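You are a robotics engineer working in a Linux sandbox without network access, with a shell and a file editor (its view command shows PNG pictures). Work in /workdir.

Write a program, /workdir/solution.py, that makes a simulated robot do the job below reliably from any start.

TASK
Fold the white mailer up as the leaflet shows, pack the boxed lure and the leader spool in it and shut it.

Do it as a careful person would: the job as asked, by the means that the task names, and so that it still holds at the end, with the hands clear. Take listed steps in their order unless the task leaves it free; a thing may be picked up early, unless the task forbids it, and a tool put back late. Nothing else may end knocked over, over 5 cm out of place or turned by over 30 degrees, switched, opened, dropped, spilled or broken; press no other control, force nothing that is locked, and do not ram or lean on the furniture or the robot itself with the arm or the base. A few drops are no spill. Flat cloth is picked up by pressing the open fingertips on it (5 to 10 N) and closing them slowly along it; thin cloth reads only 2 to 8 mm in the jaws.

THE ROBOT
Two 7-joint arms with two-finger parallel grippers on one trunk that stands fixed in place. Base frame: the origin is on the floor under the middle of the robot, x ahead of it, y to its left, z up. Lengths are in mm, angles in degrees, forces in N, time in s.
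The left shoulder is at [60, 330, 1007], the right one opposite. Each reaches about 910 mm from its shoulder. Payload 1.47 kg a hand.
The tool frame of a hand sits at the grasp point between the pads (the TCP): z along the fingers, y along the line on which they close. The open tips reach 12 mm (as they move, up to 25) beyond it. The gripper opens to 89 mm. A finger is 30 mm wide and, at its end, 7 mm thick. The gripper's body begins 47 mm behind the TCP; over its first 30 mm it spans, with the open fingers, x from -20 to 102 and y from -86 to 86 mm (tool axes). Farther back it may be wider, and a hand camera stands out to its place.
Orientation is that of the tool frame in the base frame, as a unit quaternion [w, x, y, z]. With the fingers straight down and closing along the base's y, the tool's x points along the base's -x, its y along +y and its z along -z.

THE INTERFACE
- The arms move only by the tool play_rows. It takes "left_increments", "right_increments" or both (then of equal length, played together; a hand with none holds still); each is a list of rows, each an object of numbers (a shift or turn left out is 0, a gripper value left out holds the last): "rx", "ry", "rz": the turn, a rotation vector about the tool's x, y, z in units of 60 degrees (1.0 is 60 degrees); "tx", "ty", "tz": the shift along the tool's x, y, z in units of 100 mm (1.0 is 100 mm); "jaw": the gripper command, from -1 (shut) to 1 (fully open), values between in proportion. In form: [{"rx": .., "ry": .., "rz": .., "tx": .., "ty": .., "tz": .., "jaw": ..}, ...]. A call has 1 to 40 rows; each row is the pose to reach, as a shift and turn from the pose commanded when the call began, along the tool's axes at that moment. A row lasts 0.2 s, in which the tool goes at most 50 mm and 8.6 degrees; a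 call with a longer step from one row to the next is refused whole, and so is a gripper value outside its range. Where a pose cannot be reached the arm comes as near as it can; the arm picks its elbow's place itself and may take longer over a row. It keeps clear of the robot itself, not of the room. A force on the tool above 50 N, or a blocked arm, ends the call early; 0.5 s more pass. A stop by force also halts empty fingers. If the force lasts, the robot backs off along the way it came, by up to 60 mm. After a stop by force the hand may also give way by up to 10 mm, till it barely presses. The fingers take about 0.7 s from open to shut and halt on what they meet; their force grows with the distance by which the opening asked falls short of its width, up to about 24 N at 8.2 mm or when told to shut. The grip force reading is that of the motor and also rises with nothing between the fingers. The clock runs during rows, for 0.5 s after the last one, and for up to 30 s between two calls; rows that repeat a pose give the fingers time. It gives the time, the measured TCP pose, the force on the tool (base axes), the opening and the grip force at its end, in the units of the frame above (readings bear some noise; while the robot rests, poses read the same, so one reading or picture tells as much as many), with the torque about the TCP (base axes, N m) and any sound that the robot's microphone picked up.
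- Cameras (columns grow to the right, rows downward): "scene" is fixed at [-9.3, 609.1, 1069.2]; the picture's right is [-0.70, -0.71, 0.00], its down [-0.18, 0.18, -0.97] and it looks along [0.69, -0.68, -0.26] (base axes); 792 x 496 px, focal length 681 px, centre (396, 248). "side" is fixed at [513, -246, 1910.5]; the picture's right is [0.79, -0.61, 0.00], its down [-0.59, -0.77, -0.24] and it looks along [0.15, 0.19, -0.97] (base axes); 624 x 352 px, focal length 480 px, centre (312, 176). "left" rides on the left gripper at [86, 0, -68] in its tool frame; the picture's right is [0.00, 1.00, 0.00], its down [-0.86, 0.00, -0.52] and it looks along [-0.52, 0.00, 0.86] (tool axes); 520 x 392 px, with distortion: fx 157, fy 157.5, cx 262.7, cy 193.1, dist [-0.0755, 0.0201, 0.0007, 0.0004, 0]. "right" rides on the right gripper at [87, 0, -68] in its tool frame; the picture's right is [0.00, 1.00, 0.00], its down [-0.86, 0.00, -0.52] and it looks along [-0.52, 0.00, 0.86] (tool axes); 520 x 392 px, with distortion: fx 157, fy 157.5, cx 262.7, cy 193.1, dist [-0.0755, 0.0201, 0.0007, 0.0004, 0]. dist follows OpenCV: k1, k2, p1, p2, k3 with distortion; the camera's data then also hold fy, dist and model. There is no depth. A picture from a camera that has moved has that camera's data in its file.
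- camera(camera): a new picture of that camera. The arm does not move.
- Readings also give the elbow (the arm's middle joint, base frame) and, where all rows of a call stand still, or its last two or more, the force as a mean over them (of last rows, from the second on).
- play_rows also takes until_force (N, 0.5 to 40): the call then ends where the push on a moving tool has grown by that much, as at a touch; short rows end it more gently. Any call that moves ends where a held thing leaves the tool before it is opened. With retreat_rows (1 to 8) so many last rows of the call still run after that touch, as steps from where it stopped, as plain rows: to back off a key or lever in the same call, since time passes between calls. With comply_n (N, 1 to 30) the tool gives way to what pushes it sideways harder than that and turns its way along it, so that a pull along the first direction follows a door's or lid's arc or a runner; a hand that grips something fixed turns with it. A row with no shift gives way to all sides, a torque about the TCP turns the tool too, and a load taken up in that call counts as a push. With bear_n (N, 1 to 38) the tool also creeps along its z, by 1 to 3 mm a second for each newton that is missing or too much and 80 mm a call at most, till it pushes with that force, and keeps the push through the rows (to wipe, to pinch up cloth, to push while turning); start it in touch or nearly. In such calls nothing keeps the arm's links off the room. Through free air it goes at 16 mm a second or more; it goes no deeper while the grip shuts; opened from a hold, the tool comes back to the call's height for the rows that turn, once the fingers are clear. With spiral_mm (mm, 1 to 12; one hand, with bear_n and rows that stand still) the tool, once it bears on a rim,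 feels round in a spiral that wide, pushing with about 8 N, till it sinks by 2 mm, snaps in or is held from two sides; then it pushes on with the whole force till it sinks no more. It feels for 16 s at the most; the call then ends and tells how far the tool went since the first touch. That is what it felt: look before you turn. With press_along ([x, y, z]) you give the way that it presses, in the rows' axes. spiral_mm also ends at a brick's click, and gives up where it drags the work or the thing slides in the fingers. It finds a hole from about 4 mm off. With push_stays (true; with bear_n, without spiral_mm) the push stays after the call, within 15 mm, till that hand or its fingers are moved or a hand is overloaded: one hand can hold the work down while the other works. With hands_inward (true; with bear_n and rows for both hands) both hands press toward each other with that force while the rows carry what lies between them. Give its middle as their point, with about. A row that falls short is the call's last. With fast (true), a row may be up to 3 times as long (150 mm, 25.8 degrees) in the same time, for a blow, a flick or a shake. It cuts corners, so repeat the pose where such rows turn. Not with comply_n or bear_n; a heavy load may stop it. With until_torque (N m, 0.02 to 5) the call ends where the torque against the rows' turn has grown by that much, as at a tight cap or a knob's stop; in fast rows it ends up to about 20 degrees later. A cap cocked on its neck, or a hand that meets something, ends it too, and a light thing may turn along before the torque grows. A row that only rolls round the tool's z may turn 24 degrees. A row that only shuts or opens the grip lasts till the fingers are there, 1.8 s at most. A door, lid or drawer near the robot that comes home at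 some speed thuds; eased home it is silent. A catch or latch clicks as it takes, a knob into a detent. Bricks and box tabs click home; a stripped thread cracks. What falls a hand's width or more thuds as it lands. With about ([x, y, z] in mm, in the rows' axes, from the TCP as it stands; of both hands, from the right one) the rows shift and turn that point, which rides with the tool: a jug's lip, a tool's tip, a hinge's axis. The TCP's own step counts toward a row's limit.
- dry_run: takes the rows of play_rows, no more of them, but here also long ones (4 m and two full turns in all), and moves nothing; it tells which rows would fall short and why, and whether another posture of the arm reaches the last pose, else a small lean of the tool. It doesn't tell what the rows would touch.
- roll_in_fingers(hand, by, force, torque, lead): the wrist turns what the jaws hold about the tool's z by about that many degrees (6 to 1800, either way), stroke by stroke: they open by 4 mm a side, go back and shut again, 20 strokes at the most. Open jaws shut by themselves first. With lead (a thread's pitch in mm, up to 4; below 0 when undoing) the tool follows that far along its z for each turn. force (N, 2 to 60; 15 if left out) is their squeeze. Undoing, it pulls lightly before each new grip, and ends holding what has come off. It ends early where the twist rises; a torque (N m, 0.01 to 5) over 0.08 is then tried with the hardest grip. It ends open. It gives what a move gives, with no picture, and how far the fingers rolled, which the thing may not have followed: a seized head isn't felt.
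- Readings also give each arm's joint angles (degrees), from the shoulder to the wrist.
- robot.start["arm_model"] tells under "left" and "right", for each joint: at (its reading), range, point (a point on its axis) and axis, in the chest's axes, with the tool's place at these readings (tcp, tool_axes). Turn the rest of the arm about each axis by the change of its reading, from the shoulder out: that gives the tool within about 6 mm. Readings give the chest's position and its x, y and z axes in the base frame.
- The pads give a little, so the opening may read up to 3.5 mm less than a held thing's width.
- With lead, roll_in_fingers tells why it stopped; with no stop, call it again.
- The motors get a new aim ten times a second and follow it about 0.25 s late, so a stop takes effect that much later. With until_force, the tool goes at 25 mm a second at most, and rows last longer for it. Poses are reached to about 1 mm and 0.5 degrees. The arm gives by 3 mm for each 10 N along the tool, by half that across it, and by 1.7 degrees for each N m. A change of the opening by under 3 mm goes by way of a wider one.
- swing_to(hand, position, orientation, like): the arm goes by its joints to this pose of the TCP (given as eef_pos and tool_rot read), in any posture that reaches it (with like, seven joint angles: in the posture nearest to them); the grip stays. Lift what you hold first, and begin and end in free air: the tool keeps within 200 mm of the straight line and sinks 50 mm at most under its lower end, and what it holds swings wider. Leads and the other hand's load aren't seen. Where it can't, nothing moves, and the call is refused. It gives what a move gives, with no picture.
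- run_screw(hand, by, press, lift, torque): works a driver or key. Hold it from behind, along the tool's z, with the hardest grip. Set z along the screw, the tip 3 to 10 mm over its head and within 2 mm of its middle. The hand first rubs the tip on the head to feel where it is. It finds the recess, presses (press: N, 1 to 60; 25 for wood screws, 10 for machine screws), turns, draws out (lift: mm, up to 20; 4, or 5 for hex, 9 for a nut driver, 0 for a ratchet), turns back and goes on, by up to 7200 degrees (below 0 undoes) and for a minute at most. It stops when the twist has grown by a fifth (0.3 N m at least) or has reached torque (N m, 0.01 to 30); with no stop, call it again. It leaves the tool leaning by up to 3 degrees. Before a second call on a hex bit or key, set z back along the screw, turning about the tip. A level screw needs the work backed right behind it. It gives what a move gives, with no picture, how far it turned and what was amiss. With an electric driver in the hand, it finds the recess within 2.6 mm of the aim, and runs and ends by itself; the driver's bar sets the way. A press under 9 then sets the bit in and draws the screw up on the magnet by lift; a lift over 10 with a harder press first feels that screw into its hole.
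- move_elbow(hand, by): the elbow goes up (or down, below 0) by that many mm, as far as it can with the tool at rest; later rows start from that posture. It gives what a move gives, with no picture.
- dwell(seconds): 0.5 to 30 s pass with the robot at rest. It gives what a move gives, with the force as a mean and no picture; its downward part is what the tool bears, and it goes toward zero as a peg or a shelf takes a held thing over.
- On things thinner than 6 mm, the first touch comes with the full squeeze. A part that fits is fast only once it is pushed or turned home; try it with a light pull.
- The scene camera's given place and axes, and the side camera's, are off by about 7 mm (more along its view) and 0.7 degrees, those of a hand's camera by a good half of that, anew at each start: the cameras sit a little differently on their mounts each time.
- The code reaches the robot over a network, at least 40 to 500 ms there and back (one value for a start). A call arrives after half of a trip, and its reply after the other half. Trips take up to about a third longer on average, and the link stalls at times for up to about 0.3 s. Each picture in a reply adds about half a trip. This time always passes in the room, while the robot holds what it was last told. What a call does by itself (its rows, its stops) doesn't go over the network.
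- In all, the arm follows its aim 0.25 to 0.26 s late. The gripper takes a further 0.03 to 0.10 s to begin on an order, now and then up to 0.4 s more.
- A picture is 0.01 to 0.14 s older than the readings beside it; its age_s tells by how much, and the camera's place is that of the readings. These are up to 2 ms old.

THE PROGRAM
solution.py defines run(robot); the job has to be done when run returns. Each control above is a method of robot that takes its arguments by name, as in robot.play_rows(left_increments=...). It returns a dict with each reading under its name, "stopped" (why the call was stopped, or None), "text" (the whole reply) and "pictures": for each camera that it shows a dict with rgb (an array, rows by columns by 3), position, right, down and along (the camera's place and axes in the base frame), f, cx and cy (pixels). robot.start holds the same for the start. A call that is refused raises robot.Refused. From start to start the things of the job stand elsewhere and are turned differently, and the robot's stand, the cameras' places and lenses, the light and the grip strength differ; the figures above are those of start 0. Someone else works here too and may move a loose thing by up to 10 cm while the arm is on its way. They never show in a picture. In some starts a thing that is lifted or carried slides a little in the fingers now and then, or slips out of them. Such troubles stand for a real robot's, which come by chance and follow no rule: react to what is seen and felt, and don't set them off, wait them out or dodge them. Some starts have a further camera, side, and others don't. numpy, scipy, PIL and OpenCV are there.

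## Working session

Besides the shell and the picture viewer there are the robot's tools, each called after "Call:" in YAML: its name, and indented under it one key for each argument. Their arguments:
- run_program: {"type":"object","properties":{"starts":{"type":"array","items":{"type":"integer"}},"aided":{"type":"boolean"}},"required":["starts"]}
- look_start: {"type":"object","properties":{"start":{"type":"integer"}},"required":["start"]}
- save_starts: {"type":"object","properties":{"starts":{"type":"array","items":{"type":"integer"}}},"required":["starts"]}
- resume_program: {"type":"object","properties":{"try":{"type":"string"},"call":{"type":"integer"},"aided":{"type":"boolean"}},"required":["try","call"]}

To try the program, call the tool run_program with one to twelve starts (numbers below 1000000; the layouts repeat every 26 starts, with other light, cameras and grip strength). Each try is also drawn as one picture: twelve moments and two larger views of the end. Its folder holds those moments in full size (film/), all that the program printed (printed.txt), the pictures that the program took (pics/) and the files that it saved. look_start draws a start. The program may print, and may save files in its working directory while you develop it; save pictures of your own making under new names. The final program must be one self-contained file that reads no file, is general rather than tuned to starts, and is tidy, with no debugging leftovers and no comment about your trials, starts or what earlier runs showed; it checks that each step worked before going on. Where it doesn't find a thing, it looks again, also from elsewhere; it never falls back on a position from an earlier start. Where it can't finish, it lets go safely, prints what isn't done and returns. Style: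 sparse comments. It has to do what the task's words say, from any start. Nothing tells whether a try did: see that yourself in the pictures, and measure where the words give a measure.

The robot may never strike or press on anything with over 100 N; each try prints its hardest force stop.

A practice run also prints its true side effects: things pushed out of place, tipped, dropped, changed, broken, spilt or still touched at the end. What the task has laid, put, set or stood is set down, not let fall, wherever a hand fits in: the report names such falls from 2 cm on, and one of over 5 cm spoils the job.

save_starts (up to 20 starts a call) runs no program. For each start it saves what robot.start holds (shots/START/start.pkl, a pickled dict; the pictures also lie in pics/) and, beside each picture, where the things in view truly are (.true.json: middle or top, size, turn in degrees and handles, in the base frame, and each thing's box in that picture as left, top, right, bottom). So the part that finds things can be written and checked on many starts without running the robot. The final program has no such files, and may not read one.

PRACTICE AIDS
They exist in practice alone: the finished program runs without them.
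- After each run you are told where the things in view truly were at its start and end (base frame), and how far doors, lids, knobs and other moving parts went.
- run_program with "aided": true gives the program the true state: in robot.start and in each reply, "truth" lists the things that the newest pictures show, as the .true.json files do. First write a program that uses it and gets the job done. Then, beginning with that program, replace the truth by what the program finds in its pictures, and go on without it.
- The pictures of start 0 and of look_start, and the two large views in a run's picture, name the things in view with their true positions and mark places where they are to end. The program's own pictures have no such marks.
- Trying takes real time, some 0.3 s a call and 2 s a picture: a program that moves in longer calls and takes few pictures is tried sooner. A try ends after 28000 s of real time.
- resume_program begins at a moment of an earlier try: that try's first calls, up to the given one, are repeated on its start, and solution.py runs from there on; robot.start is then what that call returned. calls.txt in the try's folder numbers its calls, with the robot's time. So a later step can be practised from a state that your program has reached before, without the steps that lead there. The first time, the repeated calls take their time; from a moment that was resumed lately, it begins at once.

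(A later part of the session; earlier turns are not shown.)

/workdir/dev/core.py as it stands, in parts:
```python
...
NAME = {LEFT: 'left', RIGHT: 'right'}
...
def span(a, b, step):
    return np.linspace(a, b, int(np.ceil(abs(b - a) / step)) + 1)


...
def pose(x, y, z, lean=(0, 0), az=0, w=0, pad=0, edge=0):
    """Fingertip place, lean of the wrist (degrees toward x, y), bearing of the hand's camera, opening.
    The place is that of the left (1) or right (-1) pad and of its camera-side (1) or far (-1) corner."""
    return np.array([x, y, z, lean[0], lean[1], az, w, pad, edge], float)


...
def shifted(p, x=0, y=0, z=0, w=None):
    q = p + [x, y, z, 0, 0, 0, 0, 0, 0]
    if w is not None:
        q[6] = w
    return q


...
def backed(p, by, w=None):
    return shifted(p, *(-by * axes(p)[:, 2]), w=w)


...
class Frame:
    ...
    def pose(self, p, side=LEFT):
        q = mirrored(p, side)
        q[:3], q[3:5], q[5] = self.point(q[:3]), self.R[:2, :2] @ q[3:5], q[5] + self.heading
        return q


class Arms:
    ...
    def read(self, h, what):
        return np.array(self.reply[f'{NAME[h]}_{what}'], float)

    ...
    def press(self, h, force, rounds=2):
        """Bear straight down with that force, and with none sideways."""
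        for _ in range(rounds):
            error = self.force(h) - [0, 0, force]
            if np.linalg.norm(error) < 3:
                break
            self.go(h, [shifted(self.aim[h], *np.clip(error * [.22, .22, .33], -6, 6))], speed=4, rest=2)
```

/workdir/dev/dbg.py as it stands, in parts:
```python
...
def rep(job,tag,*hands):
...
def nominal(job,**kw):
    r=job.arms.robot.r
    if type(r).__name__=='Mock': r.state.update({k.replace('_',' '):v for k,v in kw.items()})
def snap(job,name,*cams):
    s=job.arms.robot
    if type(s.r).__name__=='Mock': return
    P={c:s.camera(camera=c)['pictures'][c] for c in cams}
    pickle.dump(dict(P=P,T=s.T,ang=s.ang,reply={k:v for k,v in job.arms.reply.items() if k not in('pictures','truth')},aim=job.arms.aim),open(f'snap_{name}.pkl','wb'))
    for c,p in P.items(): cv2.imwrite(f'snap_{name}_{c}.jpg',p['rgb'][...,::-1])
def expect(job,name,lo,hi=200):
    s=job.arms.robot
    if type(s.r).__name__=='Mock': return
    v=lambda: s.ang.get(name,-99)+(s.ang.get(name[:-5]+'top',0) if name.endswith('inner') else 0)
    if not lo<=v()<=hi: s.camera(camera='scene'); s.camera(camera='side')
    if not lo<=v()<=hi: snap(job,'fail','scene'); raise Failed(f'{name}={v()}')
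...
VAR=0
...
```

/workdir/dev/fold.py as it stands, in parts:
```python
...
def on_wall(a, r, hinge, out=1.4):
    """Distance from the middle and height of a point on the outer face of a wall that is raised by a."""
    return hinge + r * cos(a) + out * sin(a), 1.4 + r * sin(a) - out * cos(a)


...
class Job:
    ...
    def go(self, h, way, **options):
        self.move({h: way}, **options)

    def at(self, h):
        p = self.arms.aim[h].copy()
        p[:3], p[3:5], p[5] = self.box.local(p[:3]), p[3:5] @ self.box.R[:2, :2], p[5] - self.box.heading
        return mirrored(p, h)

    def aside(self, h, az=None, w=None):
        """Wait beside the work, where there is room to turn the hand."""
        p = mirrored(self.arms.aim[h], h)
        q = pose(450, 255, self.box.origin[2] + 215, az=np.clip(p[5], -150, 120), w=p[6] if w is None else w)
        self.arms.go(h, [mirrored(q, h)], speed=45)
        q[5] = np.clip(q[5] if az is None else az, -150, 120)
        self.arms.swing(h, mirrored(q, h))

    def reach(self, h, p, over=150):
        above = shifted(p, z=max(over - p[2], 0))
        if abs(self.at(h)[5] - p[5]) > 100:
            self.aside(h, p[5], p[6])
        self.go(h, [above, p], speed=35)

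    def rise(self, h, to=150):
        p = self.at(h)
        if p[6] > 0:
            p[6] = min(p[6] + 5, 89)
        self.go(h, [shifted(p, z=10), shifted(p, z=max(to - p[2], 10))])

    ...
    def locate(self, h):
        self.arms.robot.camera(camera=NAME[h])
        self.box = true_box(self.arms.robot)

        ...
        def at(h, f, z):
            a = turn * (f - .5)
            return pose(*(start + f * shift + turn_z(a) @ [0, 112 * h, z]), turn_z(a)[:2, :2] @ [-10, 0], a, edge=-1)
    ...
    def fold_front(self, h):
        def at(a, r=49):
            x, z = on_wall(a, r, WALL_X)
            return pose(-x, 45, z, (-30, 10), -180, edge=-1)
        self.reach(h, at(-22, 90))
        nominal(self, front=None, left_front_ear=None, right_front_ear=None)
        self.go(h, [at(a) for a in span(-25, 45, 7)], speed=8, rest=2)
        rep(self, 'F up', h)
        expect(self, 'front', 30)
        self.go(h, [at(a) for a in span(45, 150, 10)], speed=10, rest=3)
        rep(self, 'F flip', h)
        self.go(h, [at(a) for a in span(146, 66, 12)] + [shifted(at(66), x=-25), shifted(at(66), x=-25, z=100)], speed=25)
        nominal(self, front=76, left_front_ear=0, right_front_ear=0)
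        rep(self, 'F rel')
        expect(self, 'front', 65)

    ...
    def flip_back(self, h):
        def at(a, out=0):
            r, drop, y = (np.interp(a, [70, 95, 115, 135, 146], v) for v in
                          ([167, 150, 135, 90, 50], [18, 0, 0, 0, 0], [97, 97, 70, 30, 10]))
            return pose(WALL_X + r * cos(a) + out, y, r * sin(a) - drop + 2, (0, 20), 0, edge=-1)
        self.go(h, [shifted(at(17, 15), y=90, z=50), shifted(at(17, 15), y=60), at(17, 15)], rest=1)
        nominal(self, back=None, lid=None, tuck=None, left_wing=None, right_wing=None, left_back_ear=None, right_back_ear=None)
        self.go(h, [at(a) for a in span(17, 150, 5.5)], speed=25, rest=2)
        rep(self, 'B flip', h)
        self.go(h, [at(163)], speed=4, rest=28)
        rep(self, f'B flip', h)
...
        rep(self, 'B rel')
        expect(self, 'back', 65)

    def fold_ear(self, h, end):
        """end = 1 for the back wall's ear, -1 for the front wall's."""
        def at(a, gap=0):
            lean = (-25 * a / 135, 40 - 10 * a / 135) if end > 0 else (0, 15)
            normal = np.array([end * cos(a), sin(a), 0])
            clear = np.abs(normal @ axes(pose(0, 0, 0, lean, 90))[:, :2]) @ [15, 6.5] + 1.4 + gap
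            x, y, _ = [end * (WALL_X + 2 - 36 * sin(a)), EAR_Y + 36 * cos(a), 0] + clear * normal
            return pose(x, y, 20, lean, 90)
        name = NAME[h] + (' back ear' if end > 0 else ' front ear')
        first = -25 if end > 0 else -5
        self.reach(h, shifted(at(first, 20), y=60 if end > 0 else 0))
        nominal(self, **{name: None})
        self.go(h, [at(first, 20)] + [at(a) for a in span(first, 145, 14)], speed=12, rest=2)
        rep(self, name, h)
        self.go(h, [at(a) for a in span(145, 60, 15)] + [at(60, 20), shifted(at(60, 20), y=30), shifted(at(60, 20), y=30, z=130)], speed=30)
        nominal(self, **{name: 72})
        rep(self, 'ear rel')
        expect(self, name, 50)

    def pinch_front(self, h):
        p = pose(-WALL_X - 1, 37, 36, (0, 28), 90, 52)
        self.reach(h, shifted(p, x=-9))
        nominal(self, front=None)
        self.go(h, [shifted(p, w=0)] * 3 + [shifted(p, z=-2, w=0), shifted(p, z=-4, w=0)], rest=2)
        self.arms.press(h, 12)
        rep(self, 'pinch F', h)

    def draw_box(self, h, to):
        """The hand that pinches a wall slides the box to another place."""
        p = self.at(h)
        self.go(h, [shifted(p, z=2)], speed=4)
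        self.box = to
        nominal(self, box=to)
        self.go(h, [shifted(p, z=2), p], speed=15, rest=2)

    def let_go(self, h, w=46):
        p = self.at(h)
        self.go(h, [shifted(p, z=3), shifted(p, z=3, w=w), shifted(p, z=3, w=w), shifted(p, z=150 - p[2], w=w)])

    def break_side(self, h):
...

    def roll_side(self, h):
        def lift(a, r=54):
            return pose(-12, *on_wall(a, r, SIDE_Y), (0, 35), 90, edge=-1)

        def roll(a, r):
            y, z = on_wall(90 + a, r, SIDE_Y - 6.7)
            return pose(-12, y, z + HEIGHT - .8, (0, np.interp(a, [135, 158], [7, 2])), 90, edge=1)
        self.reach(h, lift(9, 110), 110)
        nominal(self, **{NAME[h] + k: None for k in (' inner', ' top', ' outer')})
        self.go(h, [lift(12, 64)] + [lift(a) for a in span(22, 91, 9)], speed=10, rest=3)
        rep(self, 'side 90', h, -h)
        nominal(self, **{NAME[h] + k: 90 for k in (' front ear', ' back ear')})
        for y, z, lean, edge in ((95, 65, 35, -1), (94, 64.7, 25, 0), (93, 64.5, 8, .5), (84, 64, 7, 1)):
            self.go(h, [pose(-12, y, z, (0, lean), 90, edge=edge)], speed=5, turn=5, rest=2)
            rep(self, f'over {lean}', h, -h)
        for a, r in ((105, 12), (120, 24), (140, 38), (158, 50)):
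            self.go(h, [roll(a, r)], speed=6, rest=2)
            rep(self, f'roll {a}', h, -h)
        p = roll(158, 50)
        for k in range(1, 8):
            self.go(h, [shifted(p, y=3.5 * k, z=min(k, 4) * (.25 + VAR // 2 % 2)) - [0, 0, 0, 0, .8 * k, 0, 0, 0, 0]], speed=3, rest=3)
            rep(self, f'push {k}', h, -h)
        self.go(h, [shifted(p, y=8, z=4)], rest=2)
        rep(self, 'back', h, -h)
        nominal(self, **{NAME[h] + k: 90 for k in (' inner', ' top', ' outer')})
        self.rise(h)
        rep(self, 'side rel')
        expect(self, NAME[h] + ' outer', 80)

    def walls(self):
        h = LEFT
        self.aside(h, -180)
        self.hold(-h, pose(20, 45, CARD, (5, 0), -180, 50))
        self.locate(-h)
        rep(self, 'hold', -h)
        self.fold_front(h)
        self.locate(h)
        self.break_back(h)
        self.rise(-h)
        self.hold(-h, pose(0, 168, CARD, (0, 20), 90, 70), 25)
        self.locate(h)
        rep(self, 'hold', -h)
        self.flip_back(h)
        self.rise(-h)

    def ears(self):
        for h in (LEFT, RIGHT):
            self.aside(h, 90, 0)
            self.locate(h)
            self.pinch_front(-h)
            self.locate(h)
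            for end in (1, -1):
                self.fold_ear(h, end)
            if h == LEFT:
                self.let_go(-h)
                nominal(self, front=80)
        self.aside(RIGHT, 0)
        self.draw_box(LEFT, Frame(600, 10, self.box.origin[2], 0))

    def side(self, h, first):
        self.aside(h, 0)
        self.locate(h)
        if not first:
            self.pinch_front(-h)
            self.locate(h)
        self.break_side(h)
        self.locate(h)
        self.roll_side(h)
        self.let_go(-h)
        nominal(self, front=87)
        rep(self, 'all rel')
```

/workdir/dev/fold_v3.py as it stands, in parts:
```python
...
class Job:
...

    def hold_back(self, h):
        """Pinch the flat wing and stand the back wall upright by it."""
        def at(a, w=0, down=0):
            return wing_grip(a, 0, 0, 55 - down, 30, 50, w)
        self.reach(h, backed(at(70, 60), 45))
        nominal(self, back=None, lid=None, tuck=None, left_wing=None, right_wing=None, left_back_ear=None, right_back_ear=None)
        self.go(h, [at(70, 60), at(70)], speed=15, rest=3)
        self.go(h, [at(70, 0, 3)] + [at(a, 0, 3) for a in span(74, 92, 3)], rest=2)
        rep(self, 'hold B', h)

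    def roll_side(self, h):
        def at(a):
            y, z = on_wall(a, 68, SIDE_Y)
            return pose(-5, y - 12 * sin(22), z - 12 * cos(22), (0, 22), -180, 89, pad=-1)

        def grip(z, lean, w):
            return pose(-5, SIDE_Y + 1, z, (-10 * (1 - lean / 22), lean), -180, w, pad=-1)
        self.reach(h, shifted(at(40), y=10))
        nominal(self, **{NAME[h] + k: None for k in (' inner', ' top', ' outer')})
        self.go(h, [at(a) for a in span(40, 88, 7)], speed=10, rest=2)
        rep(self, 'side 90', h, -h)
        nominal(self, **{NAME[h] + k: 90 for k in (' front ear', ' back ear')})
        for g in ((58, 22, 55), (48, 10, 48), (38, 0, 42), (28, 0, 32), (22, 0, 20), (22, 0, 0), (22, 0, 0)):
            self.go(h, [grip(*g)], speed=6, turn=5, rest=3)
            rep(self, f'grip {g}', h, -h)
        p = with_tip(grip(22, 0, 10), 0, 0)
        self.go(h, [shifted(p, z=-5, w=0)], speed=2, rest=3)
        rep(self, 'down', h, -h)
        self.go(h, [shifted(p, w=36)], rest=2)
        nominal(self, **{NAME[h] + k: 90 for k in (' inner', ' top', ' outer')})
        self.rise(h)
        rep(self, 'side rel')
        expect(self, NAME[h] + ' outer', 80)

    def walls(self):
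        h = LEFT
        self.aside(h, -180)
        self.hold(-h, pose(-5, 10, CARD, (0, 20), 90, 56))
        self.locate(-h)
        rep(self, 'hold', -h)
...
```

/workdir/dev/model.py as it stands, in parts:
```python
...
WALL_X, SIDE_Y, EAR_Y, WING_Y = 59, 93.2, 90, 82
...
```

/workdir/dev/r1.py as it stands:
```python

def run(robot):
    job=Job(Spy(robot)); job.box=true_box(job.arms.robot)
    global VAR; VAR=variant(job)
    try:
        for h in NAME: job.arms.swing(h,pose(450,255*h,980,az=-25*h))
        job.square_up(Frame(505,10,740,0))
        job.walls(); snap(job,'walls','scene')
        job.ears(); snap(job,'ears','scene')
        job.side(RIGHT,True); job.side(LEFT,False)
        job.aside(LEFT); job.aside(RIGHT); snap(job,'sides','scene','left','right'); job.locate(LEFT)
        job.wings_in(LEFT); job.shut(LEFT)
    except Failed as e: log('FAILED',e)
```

```bash
cd /workdir; for s in 23 13; do sed -n '/side push/,/all rel/p' runs/042*$s/log.txt | head -56 | cut -c1-170; echo; done; grep "B flip\|B rel" runs/042*/log.txt | cut -c1-150
```

```text
[81] side push: rF[ 0.4 -6.5  2.2] w48 M[600, 11, 741, 0, 0]
[83] side walk: rF[-0.6 -1.7  0.3] w46 ri=41 rt=22 ro=9 M[601, 13, 741, 0, 0]
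[84] side pinch: rF[-0.2  0.5  0.4] w4 ri=48 rt=24
[85] side lift: rF[-0.3 -0.2 -3.4] w4 lF[1.8 0.  6.9] w3 ri=14 rt=7 ro=58 rbe=80 rfe=87 B=78 M[602, 9, 743, 0, 1]
[87] side rel: ri=23 rt=10 ro=26 rbe=75 rfe=82
[90] side 90: rF[ 0.5 -2.7 -0.3] w0 lF[-0.1  0.2  7.2] w3 ro=90 rbe=91 rfe=90 B=76
[91] over 35: rF[ 0.1 -1.  -0.4] w0 lF[ 0.1 -0.1  7.5] w3 M[601, 10, 741, 0, 0]
[92] over 25: rF[ 0.8 -6.6 -2. ] w0 lF[-0.9  5.2  8.7] w3 rt=17 M[602, 15, 742, 1, 0]
[93] over 8: rF[ 0.3 -3.6  4.3] w0 lF[-0.5  4.7  8.1] w3 ri=43 rt=32 rbe=93 rfe=93
[94] over 7: rF[ 0.  -3.7  5.3] w0 lF[-0.7  4.6  7.8] w3 rt=40 rfe=92
[95] roll 105: rF[-0.  -4.2  8.1] w0 lF[-0.2  4.8  7.6] w3 ri=36 rt=57 rbe=96
[96] roll 120: rF[ 1.  -0.3  6.8] w0 lF[-0.4  4.6  7.6] w3 ri=60 rfe=90
[97] roll 140: rF[0.1 1.1 3.1] w0 lF[0.6 2.1 6.4] w3 ri=91 rt=49 ro=88 rbe=89 M[602, 12, 741, 0, 0]
[98] roll 158: rF[-0.5  4.7  8.2] w0 lF[1.2 1.  6.5] w3 ri=104 rt=46 B=78
[99] push 1: rF[-0.5  4.9  4.8] w0 lF[ 1.1 -1.6  5.8] w3 ri=107 M[601, 9, 741, 0, 0]
[100] push 2: rF[-0.8  5.3  3. ] w0 lF[ 1.5 -1.9  5.8] w3 ri=109
[101] push 3: rF[-1.8  5.1  1.5] w0 lF[ 1.2 -3.8  5.3] w3 rt=47 B=79 M[600, 6, 741, -1, 0]
[102] push 4: rF[-0.5  5.9 -0.7] w0 lF[ 0.7 -4.3  5.4] w3 ri=112 rt=49
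[103] push 5: rF[-1.2  5.5 -0.2] w0 lF[ 1.2 -5.1  5.4] w3 rt=51
[104] push 6: rF[-1.   5.4 -1. ] w0 lF[ 0.7 -5.1  5.8] w3 ri=118 rt=53 ro=90 B=81
[105] push 7: rF[-0.2  3.3 -1. ] w0 lF[ 0.9 -4.6  5.3] w3 ri=122
[106] back: rF[-0.2  1.2  0.5] w0 lF[ 0.1 -2.9  6.3] w3 ri=113 rt=48
[107] side rel: ri=70 rt=29 rfe=87 M[599, 8, 742, 0, 0]
[108] all rel: ro=50 rbe=80 rfe=77 F=74 M[602, 10, 741, -1, 0]
[118] side push: lF[-1.   7.9  3.9] w48
[120] side walk: lF[0.5 1.6 0.8] w46 li=48 lt=19 lo=6 M[603, 6, 741, -1, 0]
[121] side pinch: lF[-0.9  0.8  0.2] w3 li=57 lt=17
[122] side lift: lF[-0.9 -0.  -2.5] w3 rF[ 1.5 -1.1  7.9] w3 rbe=75 lfe=87 li=17 lt=5 lo=58 lbe=80 M[604, 9, 742, -1, 0]
[124] side rel: B=78 lfe=82 li=31 lt=8 lo=26 lbe=76
[127] side 90: lF[-0.2  1.6  0.6] w0 rF[ 0.4 -0.4  8.2] w3 lfe=90 lo=90 lbe=90
[128] over 35: lF[ 0.1  1.1 -0.3] w0 rF[-0.7 -0.8  8.4] w3 lo=88
[129] over 25: lF[ 0.4  6.8 -1.6] w0 rF[-1.3 -5.1  9.2] w3 lfe=91 lt=14 lo=90 M[604, 4, 742, -2, 0]
[130] over 8: lF[ 2.  11.4  2.5] w0 rF[-2.6 -9.3 10.5] w3 lfe=111 lt=22 lbe=93 M[605, 0, 741, -3, 0]
[131] over 7: lF[0.1 6.  5. ] w0 rF[-1.4 -8.5  9.4] w3 lfe=90 li=43 lt=42 lbe=90 M[605, 3, 741, -2, 0]
[132] roll 105: lF[0.2 1.5 7.5] w0 rF[-0.8 -5.2  9.2] w3 li=48 lt=56 lbe=96
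[133] roll 120: lF[-0.1 -0.6  5.5] w0 rF[-0.2 -4.6  8.7] w3 li=68
[134] roll 140: lF[ 0.3 -1.4  4.5] w0 rF[ 0.6 -1.8  7.7] w3 li=91 lt=50 lo=89 lbe=90 M[604, 6, 741, -1, 0]
[135] roll 158: lF[-0.7 -4.6  7.2] w0 rF[ 0.9 -1.4  7.7] w3 li=105 lt=47
[136] push 1: lF[-0.1 -4.3  4.6] w0 rF[1.4 1.  7. ] w3 li=108 M[603, 9, 741, -1, 0]
[137] push 2: lF[-0.5 -5.2  2.5] w0 rF[1.3 1.6 7. ] w3 li=110
[138] push 3: lF[-1.  -5.1  1.3] w0 rF[0.9 2.4 6.9] w3 rbe=77 B=80 li=112 lt=48 M[602, 11, 741, -1, 0]
[139] push 4: lF[-0.9 -5.5 -0.5] w0 rF[1.1 3.2 6.9] w3 lt=50
[140] push 5: lF[-1.  -6.  -1.1] w0 rF[1.2 4.3 6.6] w3 li=115 lt=52 M[602, 13, 742, 0, 0]
[141] push 6: lF[-0.4 -3.4 -1.1] w0 rF[1.2 4.7 6.7] w3 B=81 li=121
[142] push 7: lF[ 0.  -3.5 -0.8] w0 rF[1.2 4.  6.9] w3 rbe=78 lt=54 lo=90
[143] back: lF[-0.2 -1.1  0.2] w0 rF[0.3 3.1 7.5] w3 li=115 lt=47
[144] side rel: li=71 lt=29 M[602, 10, 742, -1, 0]
[145] all rel: rfe=77 F=74 lfe=78 lo=50 lbe=80

[88] side push: rF[-0.1 -5.1  2.1] w47 M[601, 11, 741, 0, 0]
[90] side walk: rF[-0.  -1.9  1.6] w46 ro=6 ri=16 rt=48 M[602, 13, 741, 0, 0]
[91] side pinch: rF[-1.   2.8 -0.4] w3 ro=8 rt=54 M[602, 10, 741, 0, 0]
[92] side lift: rF[-0.6  0.4 -3.6] w3 lF[ 1.1 -1.2  8.1] w3 B=77 rfe=87 ro=57 ri=3 rt=19 rbe=79 M[603, 8, 744, 0, 2]
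[94] side rel: rfe=81 ro=24 ri=6 rt=26 rbe=73 M[602, 9, 742, 0, 0]
[97] side 90: rF[-0.3 -1.5 -0.2] w0 lF[ 1.1 -0.6  6.9] w3 B=75 rfe=89 ro=88 rbe=89 M[603, 11, 742, 0, 0]
[98] over 35: rF[ 0.1 -1.1 -0.4] w0 lF[ 0.8 -0.3  7. ] w3
[99] over 25: rF[ 0.1 -3.9  1.1] w0 lF[0.  1.9 7.5] w3 ro=90 rt=37 rbe=93 M[603, 13, 741, 0, 0]
[100] over 8: rF[-0.5 -4.   4.2] w0 lF[0.2 1.4 6.9] w3 ri=14 rt=58 rbe=98
[101] over 7: rF[ 0.3 -2.2  2.5] w0 lF[0.  1.9 7.2] w3 ri=18 rt=64 rbe=100
[102] roll 105: rF[-1.6 -6.6  8.9] w0 lF[0.1 1.8 6.9] w3 rt=67
[103] roll 120: rF[ 1.2 -2.1 10.5] w0 lF[0.1 1.8 7.1] w3 ri=67 rt=51 rbe=96
[104] roll 140: rF[0.3 1.9 6.9] w0 lF[0.5 1.7 7.1] w3 ri=91 rt=46 rbe=91
[105] roll 158: rF[-0.5  6.1 12.9] w0 lF[0.5 1.5 6.4] w3 B=77 ri=104 rt=42 rbe=89
[106] push 1: rF[0.4 6.3 7.1] w0 lF[ 1.7 -2.7  5.5] w3 ri=107 M[602, 9, 741, 0, 0]
[107] push 2: rF[-0.7  7.1  3.6] w0 lF[ 1.2 -3.8  5.1] w3 ri=108 M[601, 7, 741, 0, 0]
[108] push 3: rF[-1.1  6.6  1.5] w0 lF[ 0.8 -4.9  5.1] w3 B=78 rt=44
[109] push 4: rF[-0.7  7.3  0.3] w0 lF[ 0.8 -5.5  5.3] w3 ri=110 rt=46 M[600, 5, 741, -1, 0]
[110] push 5: rF[-1.2  8.2 -0.7] w0 lF[ 1.3 -6.9  5. ] w3 rt=48
[111] push 6: rF[-0.6  8.4 -1.1] w0 lF[ 1.1 -7.1  5. ] w3 B=80 ri=113 rt=51 M[599, 3, 742, -1, 0]
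[112] push 7: rF[-0.6  8.2 -1.8] w0 lF[ 0.5 -7.   5.3] w3 rt=54
[113] back: rF[0.4 1.3 1.1] w0 lF[-0.6 -3.1  6.1] w3 ri=109 M[600, 7, 741, 0, 0]
[114] side rel: rfe=86 ri=67 rt=35 M[601, 9, 742, 0, 0]
[115] all rel: F=74 rfe=77 ro=50 rbe=79 M[603, 9, 741, -1, 0]
[124] side push: lF[-0.1  7.4  1.9] w48
[126] side walk: lF[-0.2  1.4  0.6] w46 li=46 lt=19 lo=7 M[604, 4, 741, -1, 0]
[127] side pinch: lF[-1.3 -2.1  0.2] w4 li=54 M[604, 6, 741, -1, 0]
[128] side lift: lF[-0.5 -0.4 -3.9] w4 rF[0.7 0.3 8.7] w3 lfe=87 li=17 lt=6 lo=57 lbe=79 rbe=74
[130] side rel: lfe=82 li=27 lt=8 lo=25 lbe=74 B=77
[133] side 90: lF[ 0.6  2.4 -0.2] w0 rF[-0.5 -0.   9. ] w3 lfe=90 lo=90 lbe=90
[134] over 35: lF[-0.3  1.1 -0.1] w0 rF[-0.6 -0.6  8.7] w3
[135] over 25: lF[ 0.8  7.4 -1.6] w0 rF[-1.3 -5.2  9.8] w3 lt=15 M[605, 2, 742, -2, 0]
[136] over 8: lF[ 1.3 12.8  2.1] w0 rF[-2.4 -8.9 11.1] w3 lfe=111 lt=22 lbe=93 M[605, -1, 741, -2, 0]
[137] over 7: lF[-1.5  3.6  6.2] w0 rF[-1.  -5.5  9.7] w3 lfe=89 li=40 lt=45 lo=88 lbe=90 M[605, 2, 741, -2, 0]
[138] roll 105: lF[-1.3  1.9  7.5] w0 rF[-0.8 -3.7  9.6] w3 li=46 lt=56 lo=90 lbe=97
[139] roll 120: lF[ 1.4 -0.8  7. ] w0 rF[-0.4 -3.9  9.9] w3 li=69 lt=52 lbe=95
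[140] roll 140: lF[ 0.3 -2.   5.6] w0 rF[-0.5 -3.6  9.3] w3 li=94 lt=44 lo=89 lbe=89
[141] roll 158: lF[-1.1 -5.6 11.2] w0 rF[2.  1.4 7.7] w3 li=106 lt=41 M[604, 7, 741, -1, 0]
[142] push 1: lF[ 0.6 -6.8  7.4] w0 rF[1.4 2.4 7.2] w3 li=108
[143] push 2: lF[ 0.2 -7.   3.9] w0 rF[1.3 3.1 7.5] w3 M[603, 9, 741, -1, 0]
[144] push 3: lF[-0.4 -7.9  1.1] w0 rF[0.9 4.6 7.3] w3 li=111 B=78 ro=45 M[602, 11, 741, 0, 0]
[145] push 4: lF[-0.8 -8.4 -0.3] w0 rF[1.1 5.9 7.4] w3 lt=44
[146] push 5: lF[-0.2 -8.3 -0.4] w0 rF[0.8 6.5 7.4] w3 li=113 lt=46 M[601, 13, 742, 0, 0]
[147] push 6: lF[-1.4 -7.9 -0.6] w0 rF[1.1 6.7 7.3] w3 lt=48 B=80 rbe=76
[148] push 7: lF[-1.2 -9.  -1.5] w0 rF[1.2 7.2 7.4] w3 li=116 lt=52
[149] back: lF[ 0.  -1.5  1. ] w0 rF[0.1 4.3 7.4] w3 li=112 lt=48 M[602, 10, 741, 0, 0]
[150] side rel: lfe=86 li=68
[151] all rel: lfe=78 lt=27 lo=50 F=74 lbe=79 rfe=77 M[607, 9, 741, 0, 0]

runs/042_start13/log.txt:[34] B rel: B=22 lw=1 L=0
runs/042_start13/log.txt:[45] B flip: lF[ 4.1  2.  12.7] w0 lbe=-8 B=141 rbe=-8
runs/042_start13/log.txt:[46] B flip: lF[ 4.6  3.1 15.9] w0 lbe=-34 B=150 rbe=-34 M[506, 12, 741, -2, 0]
runs/042_start13/log.txt:[47] B rel: lbe=-15 B=87 rbe=-15
runs/042_start23/log.txt:[29] B rel: B=22 L=0 lw=1
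runs/042_start23/log.txt:[40] B flip: lF[ 3.6  3.2 13.1] w0 rbe=-8 B=141 lbe=-8
runs/042_start23/log.txt:[41] B flip: lF[ 3.4  3.4 18.2] w0 rbe=-40 B=152 lbe=-40
runs/042_start23/log.txt:[42] B rel: rbe=-18 B=88 lbe=-18
```

```bash
cd /workdir; sed -n '/B flip/,/side push/p' runs/042*23/log.txt | head -24 | cut -c1-150; sed -n '40,82p' runs/042*23/calls.txt | awk '{printf "%s:%s ", $1,$2}'; echo; sed -n '/all rel/,$p' runs/042*23/log.txt | sed -n '29,70p' | cut -c1-150
```

```text
[40] B flip: lF[ 3.6  3.2 13.1] w0 rbe=-8 B=141 lbe=-8
[41] B flip: lF[ 3.4  3.4 18.2] w0 rbe=-40 B=152 lbe=-40
[42] B rel: rbe=-18 B=88 lbe=-18
[51] pinch F: rF[-2.  -0.5 11.4] w2 B=84 F=90 M[500, 3, 741, -1, 0]
[54] left back ear: lF[-0.4  0.5  0.4] w0 B=82 lbe=141
[55] ear rel: lbe=76
[57] left front ear: lF[0.7 0.7 0. ] w0 lfe=148
[58] ear rel: lfe=78
[64] pinch F: lF[-2.5  0.4 10.8] w3 B=80 M[502, 1, 742, -1, 0]
[67] right back ear: rF[-0.5 -0.3  0.2] w0 rbe=143 B=84
[68] ear rel: rbe=75 B=81
[70] right front ear: rF[ 0.5 -0.7 -0.1] w0 rfe=147
[71] ear rel: rfe=77
[81] side push: rF[ 0.4 -6.5  2.2] w48 M[600, 11, 741, 0, 0]
40:106.4 41:113.2 42:118.3 43:120.2 44:120.3 45:122.7 46:125.6 47:125.7 48:128.2 49:130.5 50:131.7 51:132.9 52:133.0 53:135.8 54:141.5 55:145.2 56:147.5 57:151.3 58:154.7 59:157.5 60:159.3 61:160.1 62:160.2 63:162.6 64:164.9 65:165.0 66:167.6 67:172.6 68:176.0 69:178.4 70:182.2 71:185.8 72:186.9 73:189.4 74:190.2 75:192.8 76:192.9 77:193.8 78:194.5 79:194.6 80:197.0 81:199.8 82:202.4 
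[164] T rel: lw=11 T=2 M[580, 26, 743, -12, 1]
[166] wing pushed: lF[-0.9  0.5  4.2] w3 rF[ 0.3 -0.  -0.1] w0 rw=2 lw=15 M[575, 32, 743, -17, 1]
[167] wing rolled: lF[1.8 2.3 8. ] w3 rF[ 0.2 -0.1 -0.2] w0 rbe=75 B=79 L=-1 li=76 lo=56 lw=113 M[557, 38, 745, -18, 2]
[168] lid 16: lF[ 1.3  1.5 15.2] w4 rF[-0.1  0.1  0.2] w0 L=19 lfe=79 li=92 lt=20 M[556, 37, 741, -18, 0]
[169] lid 32: lF[ 6.1 -3.5 29.6] w4 rF[ 0.1  0.2 -0.1] w0 L=23 lfe=86 li=98 lt=15 lo=58 lbe=85 lw=117 M[546, 37, 741, -22, 0]
[170] lid 46: lF[ 8.7 -5.3 31.1] w4 rF[-0.1 -0.3 -0.1] w0 B=75 L=26 lfe=90 lo=60 lbe=91 lw=120 M[539, 43, 741, -25, 0]
[176] steady: rF[ 0.9 -1.3  0.9] w40 rw=19 F=76 lfe=94 li=92 lt=21 lbe=99 lw=114
[177] wings rel: rF[-0.3  0.2  0.5] w40 rw=6 B=79 F=74 L=11 lfe=78 li=84 lt=28 lw=70 M[525, 47, 741, -35, 0]
[180] before shut: lbe=78
[182] tuck 50: lF[-0.   0.1 -0.3] w89 rF[-0.1  0.2  0.2] w40
[183] tuck 80: lF[ 0.2 -0.2  0.2] w89 rF[-0.1  0.2  0.3] w40
[184] tuck 112: lF[0.1 0.1 0. ] w89 rF[-0.2 -0.1  0.2] w40 lo=51
[185] across: lF[-0.2 -0.2  0.2] w64 rF[ 0.4 -0.4  0.4] w40 li=82
[186] lid 62: lF[ 0.1  0.1 -0.2] w64 rF[ 0.  -0.2  0.1] w40
[187] lid 69: lF[-0.5  0.3 -0.1] w64 rF[-0.1  0.1 -0.1] w40
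[188] tuck rel: lF[-0.4 -0.2 -0. ] w89
[189] lid 93: lF[ 0.3  0.  -0.1] w89 rF[ 0.1  0.3 -0.1] w40
[191] lid pressed: lF[-0.1  0.5 -0.2] w89
[193] lid rel:
[196] end:
[197] end:
[198] end:
```

```bash
cd /workdir/dev; cp fold.py fold_v5.py; python3 - <<'E'
s=open('fold.py').read()
s=s.replace("""        rep(self, 'F flip', h)
        self.go(h, [at(a) for a in span(146, 66, 12)] + [shifted(at(66), x=-25), shifted(at(66), x=-25, z=100)], speed=25)
        nominal(self, front=76, left_front_ear=0, right_front_ear=0)""","""        rep(self, 'F flip', h)
        self.go(h, [at(168)], speed=4, rest=28)
        rep(self, 'F flip', h)
        self.go(h, [at(a) for a in span(160, 76, 12)] + [shifted(at(76), x=-25), shifted(at(76), x=-25, z=100)], speed=25)
        nominal(self, front=92, left_front_ear=-33, right_front_ear=-33)""")
s=s.replace("""        self.go(h, [at(163)], speed=4, rest=28)
        rep(self, f'B flip', h)
        self.go(h, [at(a) for a in span(162, 70, 6)] + [at(70, 15), shifted(at(70, 15), y=120)], speed=30)
        nominal(self, back=86, lid=7, tuck=0, left_wing=0, right_wing=0, left_back_ear=-33, right_back_ear=-33)""","""        self.go(h, [at(a) for a in span(150, 66, 6)] + [at(66, 15), shifted(at(66, 15), y=120)], speed=30)
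        nominal(self, back=70, lid=3, tuck=0, left_wing=0, right_wing=0, left_back_ear=0, right_back_ear=0)""")
s=s.replace("first = -25 if end > 0 else -5","first = 0 if end > 0 else -30")
s=s.replace("expect(self, 'back', 65)","expect(self, 'back', 60)")
s=s.replace("self.reach(h, shifted(p, x=-9))\n        nominal(self, front=None)","self.reach(h, shifted(p, x=-3))\n        nominal(self, front=None)")
a=s.index("    def roll_side(self, h):"); b=s.index("    def walls(self):")
s=s[:a]+'''    def hold_back(self, h):
        """Pinch the back wall's flat ear and stand the wall upright by it."""
        p = pose(WALL_X - .5, 118, 33, (0, 40), 90, 56)
        self.reach(h, backed(shifted(p, x=14), 60), 130)
        self.go(h, [shifted(p, x=14)], speed=15)
        nominal(self, back=None, lid=None, tuck=None, left_wing=None, right_wing=None, left_back_ear=None, right_back_ear=None)
        self.go(h, [shifted(p, x=6, w=20), shifted(p, w=0)], speed=4, rest=3)
        nominal(self, back=90, lid=3, tuck=0, right_wing=0, right_back_ear=90)
        self.go(h, [shifted(p, z=-4, w=0)], speed=2, rest=2)
        self.arms.press(h, 14)
        rep(self, 'hold B', h)

    def roll_side(self, h):
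        def lift(a, r=54):
            return pose(-12, *on_wall(a, r, SIDE_Y), (0, 35), 90, edge=-1)

        def roll(a, r, lean, edge):
            y, z = on_wall(90 + a, r, np.interp(a, [70, 120], [91, 88]))
            return pose(-12, y, z + 63, (0, lean), 90, edge=edge)
        self.reach(h, lift(9, 110), 110)
        nominal(self, **{NAME[h] + k: None for k in (' inner', ' top', ' outer')})
        self.go(h, [lift(12, 64)] + [lift(a) for a in span(22, 90, 9)] + [lift(90, 68)], speed=10, rest=2)
        rep(self, 'side 90', h, -h)
        nominal(self, **{NAME[h] + k: 90 for k in (' front ear', ' back ear')})
        for step in ((45, 20, 30, -1), (60, 35, 22, -1), (75, 45, 15, -1), (90, 18, 12, 1), (105, 24, 9, 1),
                     (120, 30, 7, 1), (140, 40, 5, 1), (158, 50, 2, 1)):
            self.go(h, [roll(*step)], speed=6, rest=2)
            rep(self, f'roll {step[0]}', h, -h)
        for y, z, lean in ((72, 14, 1), (77, 15, 0), (82, 16, -2), (87, 17, -3), (90, 17, -4), (90, 14, -4), (90, 11, -4), (90, 8, -4)):
            self.go(h, [pose(-12, y + (y == 90) * 3 * (VAR % 2), z, (0, lean), 90, edge=1)], speed=3, rest=3)
            rep(self, f'push {y} {z}', h, -h)
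        self.go(h, [pose(-12, 76, 9, (0, -4), 90, edge=1)], speed=5, rest=2)
        rep(self, 'back', h, -h)
        nominal(self, **{NAME[h] + k: 90 for k in (' inner', ' top', ' outer')})
        self.rise(h)
        rep(self, 'side rel')
        expect(self, NAME[h] + ' inner', 172)

'''+s[b:]
a=s.index("    def ears(self):")
s=s[:a]+'''    def side(self, h, first):
        self.aside(h, 90, 0)
        self.locate(h)
        self.pinch_front(-h)
        self.locate(h)
        if first:
            self.draw_box(-h, Frame(590, 10, self.box.origin[2], 0))
            self.locate(h)
        for end in (1, -1):
            self.fold_ear(h, end)
        self.locate(h)
        self.break_side(h)
        if first:
            self.let_go(-h)
            nominal(self, front=88)
            self.locate(h)
            self.hold_back(-h)
        self.locate(h)
        self.roll_side(h)
        if first:
            p = shifted(self.at(-h), z=4)
            self.go(-h, [p] + [shifted(p, w=30)] * 2 + [backed(p, 60, 30), shifted(backed(p, 60, 30), y=20, z=70)])
            nominal(self, back=88, left_wing=0, left_back_ear=0)
        else:
            self.let_go(-h)
        nominal(self, front=88)
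        rep(self, 'all rel')
'''
open('fold.py','w').write(s)
r=open('r1.py').read()
r=r.replace("        job.ears(); snap(job,'ears','scene')\n","")
open('r1.py','w').write(r)
E
./mk fold.py shut.py r1.py; timeout 200 python3 mock.py "(505,10,740,0)" 2>&1 | sed -n 1,32p | cut -c1-200
```

```text
F up: l.sing=9 l.cam-table=-23 l.link-table=-16 l.body-table=-2
F flip: l.sing=5 HANDS=29
F flip: l.sing=5 HANDS=29
F rel: l.sing=5 HANDS=29
B push: l.stretch=42
hold: r.link-table=11
B flip: r.link-table=11 l.stretch=50
B rel: r.link-table=11
side pinch: r.cam-rw=1
side 90: r.tip-rfe=-1
push 87 17: r.link-rfe=5 r.tip-rfe=2
push 90 17: r.link-rfe=2 r.tip-rfe=-1
push 90 14: r.link-rfe=2 r.tip-rfe=-1
push 90 11: r.link-rfe=2 r.tip-rfe=-1
push 90 8: r.link-F=5 r.link-rfe=2 r.tip-rfe=-1 r.link-rbe=4
back: r.link-F=5
left back ear: l.link-lw=5
ear rel: l.body-lw=5 l.link-lw=5
push 90 11: l.link-lbe=6
push 90 8: l.link-lbe=4
T broken: r.stretch=46
steady: r.tip-ro=0 r.tip-ri=-1 r.tip-rfe=-0 r.tip-rbe=2
wings rel: r.tip-rfe=-0 r.tip-rbe=2 r.tip-ro=0 r.tip-ri=-1
before shut: r.tip-rfe=-0 r.tip-rbe=2 r.tip-ro=0 r.tip-ri=-1 l.sing=12
tuck 50: r.tip-rfe=-0 r.tip-rbe=2 r.tip-ro=0 r.tip-ri=-1
tuck 80: r.tip-rfe=-0 r.tip-rbe=2 r.tip-ro=0 r.tip-ri=-1
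tuck 112: r.tip-rfe=-0 r.tip-rbe=2 r.tip-ro=0 r.tip-ri=-1
across: r.tip-rfe=-0 r.tip-rbe=2 r.tip-ro=0 r.tip-ri=-1
lid 62: r.tip-rfe=-0 r.tip-rbe=2 r.tip-ro=0 r.tip-ri=-1
lid 69: r.tip-rfe=-0 r.tip-rbe=2 r.tip-ro=0 r.tip-ri=-1
tuck rel: r.tip-rfe=-0 r.tip-rbe=2 r.tip-ro=0 r.tip-ri=-1
lid 93: r.tip-rfe=-0 r.tip-rbe=2 r.tip-ro=0 r.tip-ri=-1 HANDS=29
```

```bash
cd /workdir/dev; sed -i 's/pose(-12, /pose(-5, /g' fold.py; ./mk fold.py shut.py r1.py
```

```text
(no output)
```

Call:
run_program:
  starts: [23,13]
  aided: true

```text
start 23: the program ran to its end; ended at 229 s after 102 calls; force stops 0; side effects: mailer left dust is still touched; mailer left back ear is still touched; picture: runs/043_start23/film.png
truly, at the start (base frame, mm): white mailer middle [572.0, 48.0, 741.0], turned -94.0 degrees; boxed lure middle [781.0, 262.0, 749.0], turned 99.0 degrees; white mailer inside top [576.0, 47.0, 743.0], turned -94.0 degrees; leader spool middle [652.0, -338.0, 748.0], turned 86.0 degrees; white mailer right inner wall middle [557.0, -143.0, 741.0], turned to 0.0 degrees (shut 90.0, open 0.0); white mailer right wall top middle [559.0, -110.0, 741.0], turned to 0.0 degrees (shut 90.0, open 0.0); white mailer right outer wall middle [562.0, -76.0, 741.0], turned to -0.0 degrees (shut 90.0, open 0.0); white mailer right back ear middle [651.0, -75.0, 741.0], turned to 0.0 degrees (shut 90.0, open 0.0); white mailer right front ear middle [475.0, -61.0, 741.0], turned to -0.0 degrees (shut 90.0, open 0.0); white mailer right lid wing middle [741.0, -70.0, 741.0], turned to 0.0 degrees (shut 90.0, open 0.0); white mailer back wall middle [661.0, 41.0, 741.0], turned to -0.0 degrees (shut 90.0, open 0.0); white mailer front wall middle [483.0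, 55.0, 741.0], turned to 0.0 degrees (shut 90.0, open 0.0); white mailer lid middle [749.0, 34.0, 741.0], turned to -0.0 degrees (shut 90.0, open 0.0)
truly, at the end (base frame, mm): white mailer middle [583.0, 25.0, 742.0], turned -94.0 degrees; boxed lure middle [781.0, 262.0, 749.0], turned 99.0 degrees; white mailer inside top [587.0, 24.0, 743.0], turned -94.0 degrees; leader spool middle [652.0, -338.0, 748.0], turned 86.0 degrees; white mailer left back ear middle [649.0, 136.0, 771.0], turned to 3.9 degrees (shut 90.0, open 0.0); white mailer left lid wing middle [649.0, 125.0, 861.0], turned to 7.7 degrees (shut 90.0, open 0.0); white mailer left outer wall middle [592.0, 148.0, 742.0], turned to 0.9 degrees (shut 90.0, open 0.0); white mailer right lid wing middle [638.0, -84.0, 861.0], turned to -1.4 degrees (shut 90.0, open 0.0); white mailer left wall top middle [595.0, 182.0, 743.0], turned to 1.1 degrees (shut 90.0, open 0.0); white mailer tuck flap middle [649.0, 20.0, 944.0], turned to 0.0 degrees (shut 90.0, open 0.0); white mailer left inner wall middle [597.0, 215.0, 744.0], turned to 0.7 degrees (shut 90.0, open 0.0); white mailer lid middle [645.0, 20.0, 860.0], turned to -2.4 degrees (shut 90.0, open 0.0); white mailer right inner wall middle [573.0, -112.0, 825.0], turned to 7.8 degrees (shut 90.0, open 0.0); white mailer back wall middle [642.0, 20.0, 772.0], turned to 89.8 degrees (shut 90.0, open 0.0); white mailer right wall top middle [573.0, -108.0, 792.0], turned to 25.7 degrees (shut 90.0, open 0.0); white mailer left front ear middle [514.0, 141.0, 769.0], turned to -36.2 degrees (shut 90.0, open 0.0)
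truly, parts that move: white mailer right inner wall turns from 90 (shut) to 0 (open) degrees: 0 at the start, 0 to 18.9 on the way, 7.8 at the end; white mailer right wall top turns from 90 (shut) to 0 (open) degrees: 0 at the start, -0.7 to 52.5 on the way, 25.7 at the end; white mailer right outer wall turns from 90 (shut) to 0 (open) degrees: -0 at the start, -0 to 91.2 on the way, 91.1 at the end; white mailer right back ear turns from 90 (shut) to 0 (open) degrees: 0 at the start, -8 to 136.6 on the way, 111.2 at the end; white mailer right front ear turns from 90 (shut) to 0 (open) degrees: -0 at the start, -69.2 to 149.7 on the way, 100.1 at the end; white mailer right lid wing turns from 90 (shut) to 0 (open) degrees: 0 at the start, -2.1 to 0 on the way, -1.4 at the end; white mailer back wall turns from 90 (shut) to 0 (open) degrees: -0 at the start, -0 to 141.1 on the way, 89.8 at the end; white mailer front wall turns from 90 (shut) to 0 (open) degrees: 0 at the start, 0 to 158.3 on the way, 89.1 at the end

start 13: the program ran to its end; ended at 230 s after 106 calls; force stops 0; side effects: mailer left dust is still touched; mailer left back ear is still touched; picture: runs/043_start13/film.png
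truly, at the start (base frame, mm): white mailer middle [567.0, 23.0, 741.0], turned -93.0 degrees; boxed lure middle [791.0, 298.0, 749.0], turned -120.0 degrees; white mailer inside top [571.0, 23.0, 743.0], turned -93.0 degrees; leader spool middle [745.0, -188.0, 748.0], turned -41.0 degrees
truly, at the end (base frame, mm): white mailer middle [587.0, 21.0, 742.0], turned -92.0 degrees; boxed lure middle [791.0, 298.0, 749.0], turned -120.0 degrees; white mailer inside top [591.0, 21.0, 743.0], turned -92.0 degrees; leader spool middle [745.0, -188.0, 748.0], turned -41.0 degrees; white mailer left back ear middle [648.0, 136.0, 771.0], turned to 1.4 degrees (shut 90.0, open 0.0); white mailer left lid wing middle [647.0, 124.0, 861.0], turned to 3.4 degrees (shut 90.0, open 0.0); white mailer left outer wall middle [590.0, 145.0, 742.0], turned to 0.9 degrees (shut 90.0, open 0.0); white mailer right lid wing middle [643.0, -85.0, 861.0], turned to -1.2 degrees (shut 90.0, open 0.0); white mailer left wall top middle [591.0, 179.0, 743.0], turned to 1.1 degrees (shut 90.0, open 0.0); white mailer tuck flap middle [646.0, 19.0, 944.0], turned to -0.1 degrees (shut 90.0, open 0.0); white mailer left inner wall middle [592.0, 212.0, 744.0], turned to 0.1 degrees (shut 90.0, open 0.0); white mailer lid middle [646.0, 19.0, 860.0], turned to -0.6 degrees (shut 90.0, open 0.0); white mailer right inner wall middle [583.0, -118.0, 825.0], turned to 19.9 degrees (shut 90.0, open 0.0); white mailer back wall middle [645.0, 19.0, 772.0], turned to 90.2 degrees (shut 90.0, open 0.0); white mailer right wall top middle [583.0, -113.0, 792.0], turned to 12.6 degrees (shut 90.0, open 0.0); white mailer left front ear middle [512.0, 134.0, 769.0], turned to -36.8 degrees (shut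 90.0, open 0.0)
truly, parts that move: white mailer left front ear turns from 90 (shut) to 0 (open) degrees: -0 at the start, -70.3 to -0 on the way, -36.8 at the end; white mailer left inner wall turns from 90 (shut) to 0 (open) degrees: 0 at the start, 0 to 0.1 on the way, 0.1 at the end; white mailer left wall top turns from 90 (shut) to 0 (open) degrees: 0 at the start, 0 to 2 on the way, 1.1 at the end; white mailer left outer wall turns from 90 (shut) to 0 (open) degrees: -0 at the start, -0 to 4.3 on the way, 0.9 at the end; white mailer front wall turns from 90 (shut) to 0 (open) degrees: 0 at the start, 0 to 158.6 on the way, 89.1 at the end; white mailer left back ear turns from 90 (shut) to 0 (open) degrees: 0 at the start, -8.2 to 4.1 on the way, 1.4 at the end; white mailer back wall turns from 90 (shut) to 0 (open) degrees: -0 at the start, -0 to 141.1 on the way, 90.2 at the end; white mailer left lid wing turns from 90 (shut) to 0 (open) degrees: 0 at the start, 0 to 8.1 on the way, 3.4 at the end
```

```bash
cd /workdir; W=160 ./lg 38 23; W=160 ./lg 22 13 | head -12
```

```text
== runs/043_start23
[27] B push: lF[5.  1.8 0.1] w71
[28] B twist: lF[ 3.9  1.  -0.1] w71 B=3 L=3
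[29] B up: lF[1.8 1.4 0.4] w70 B=57 L=12 lw=8
[30] B rel: B=22 L=0 lw=1
[39] hold: rF[-3.7  0.5 23. ] w73 M[504, 5, 742, -2, 0]
[41] B flip: lF[ 3.6  3.3 12.8] w0 rbe=-8 B=141 lbe=-8 M[506, 4, 741, -2, 0]
[42] B rel: rbe=-1 B=67 lbe=-1 M[500, 5, 742, 0, 0]
[51] pinch F: lF[-1.9  1.7 11.2] w3 F=90
[57] right back ear: rF[-0.4 -0.7  0.3] w0 rbe=137 B=70 M[589, 10, 741, 0, 0]
[58] ear rel: rbe=71 B=68
[60] right front ear: rF[ 0.7 -0.4 -0.3] w0 rfe=150
[61] ear rel: rfe=78
[64] side push: rF[-0.2 -6.9  4.3] w47
[66] side walk: rF[ 0.5 -1.9  1.2] w46 ri=19 rt=45 ro=7 M[590, 14, 741, 0, 0]
[67] side pinch: rF[-1.1  2.4  0.4] w3 rt=52 M[590, 11, 741, 0, 0]
[68] side lift: rF[-1.6  0.3 -3.8] w3 lF[ 1.6 -1.5  7.4] w3 ri=4 rt=19 ro=56 rfe=87 B=66 M[592, 8, 744, 0, 1]
[70] side rel: ri=8 rt=26 ro=24 rfe=82 M[590, 10, 742, 0, 0]
[78] hold B: lF[-2.3  1.  13.3] w3 rfe=78 B=89 lo=2 lbe=-3 M[593, 7, 745, 2, 2]
[81] side 90: rF[ 0.2 -1.3 -0.1] w0 lF[-1.4  1.7 10.7] w3 ro=86 rbe=89 rfe=89 M[595, 7, 748, 3, 4]
[82] roll 45: rF[-1.5 -9.6 -0.1] w0 lF[-0.8  5.7 11.2] w3 ro=90 lt=2 M[595, 11, 754, 3, 6]
[83] roll 60: rF[ -3.7 -16.3   0.5] w0 lF[ 2.2 13.3 12.1] w5 rfe=91 B=90 M[596, 20, 756, 2, 6]
[84] roll 75: rF[ -5.5 -21.5   1.1] w0 lF[ 4.7 19.2 10.4] w5 rbe=111 rfe=101 lw=3 M[597, 31, 751, 1, 5]
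[85] roll 90: rF[ -7.  -22.8   0.2] w0 lF[ 5.2 20.8  9.6] w4 lbe=0 M[598, 38, 747, 0, 3]
[86] roll 105: rF[-10.4 -25.3   3.1] w0 lF[ 8.3 21.1  9.8] w3 lbe=4 lw=6 M[600, 44, 743, -2, 1]
[87] roll 120: rF[-11.9 -28.   11.3] w0 lF[ 9.1 20.9  9.6] w3 rbe=114 lo=1 M[601, 47, 741, -2, 0]
[88] roll 140: rF[ -5.5 -27.9  15.1] w0 lF[ 8.5 21.1  9.8] w3
[89] roll 158: rF[ -0.3 -20.3  11.1] w0 lF[ 8.  21.5 10.2] w3 rbe=104 rfe=96
[90] push 72 14: rF[ -1.3 -17.8  10. ] w0 lF[ 7.4 21.3  9.9] w3 rbe=99 rfe=94 rw=-2
[91] push 77 15: rF[ -3.7 -13.8   7.6] w0 lF[ 7.3 18.9  9.9] w3 M[598, 45, 741, -3, 0]
[92] push 82 16: rF[ -4.3 -11.7   6.3] w0 lF[ 6.1 17.3  9.5] w3
[93] push 87 17: rF[-3.2 -9.5  3.5] w0 lF[ 5.2 15.1  9. ] w3 M[596, 41, 741, -3, 0]
[94] push 90 17: rF[-4.1 -9.1  4.1] w0 lF[ 4.5 13.6  9.6] w3 lw=4 M[595, 39, 741, -3, 0]
[95] push 90 14: rF[-3.6 -9.3  6. ] w0 lF[ 4.5 13.1  9.5] w3
[96] push 90 11: rF[-4.9 -9.8  9.5] w0 lF[ 4.8 13.5  9.8] w3
[97] push 90 8: rF[ -6.5 -10.8  13.2] w0 lF[ 5.1 13.3  9.1] w3
[98] back: rF[ -8.3 -22.7  14.9] w0 lF[ 5.9 16.2  9.1] w3 rbe=111 rfe=100 M[596, 42, 741, -3, 0]
[99] side rel: L=-2 lw=8 M[583, 25, 742, -4, 0]
FAILED right inner=33.5
== runs/043_start13
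[75] side rel: rfe=82 ro=25 ri=20 rt=13
[82] hold B: lF[-1.9  1.  12.1] w3 lo=3 lbe=-4 B=89 rfe=78 M[592, 5, 746, 3, 3]
[85] side 90: rF[-0.1 -1.4 -0.5] w0 lF[-2.4  3.1  9.7] w3 rfe=89 ro=85 rbe=89 M[592, 5, 749, 4, 4]
[86] roll 45: rF[-1.7 -9.  -0.3] w0 lF[-0.9  5.7  9.8] w4 ro=90 M[593, 8, 754, 4, 6]
[87] roll 60: rF[ -4.2 -17.5   0.3] w0 lF[ 2.4 14.4 10. ] w4 lt=2 rfe=95 rbe=99 M[594, 18, 756, 2, 6]
[88] roll 75: rF[ -6.3 -22.2   1.2] w0 lF[ 4.2 19.7  9.9] w4 lw=4 rfe=100 rbe=112 M[596, 29, 751, 1, 4]
[89] roll 90: rF[ -6.9 -21.5  -0.4] w0 lF[ 5.5 21.1  9. ] w4 lbe=0 M[597, 35, 746, 0, 3]
[90] roll 105: rF[-10.  -23.5   1.1] w0 lF[ 8.3 19.6  9.4] w4 lo=1 lbe=3 lw=6 M[598, 42, 742, -1, 0]
[91] roll 120: rF[-10.2 -28.   12. ] w0 lF[ 8.7 21.1  9.4] w4 B=90 rbe=115 M[599, 44, 741, -1, 0]
[92] roll 140: rF[ -5.4 -29.2  15.3] w0 lF[ 8.3 21.5  9.9] w4
[93] roll 158: rF[  0.1 -20.9  11.5] w0 lF[ 6.7 21.7 10.5] w4 rfe=95 rbe=101
```

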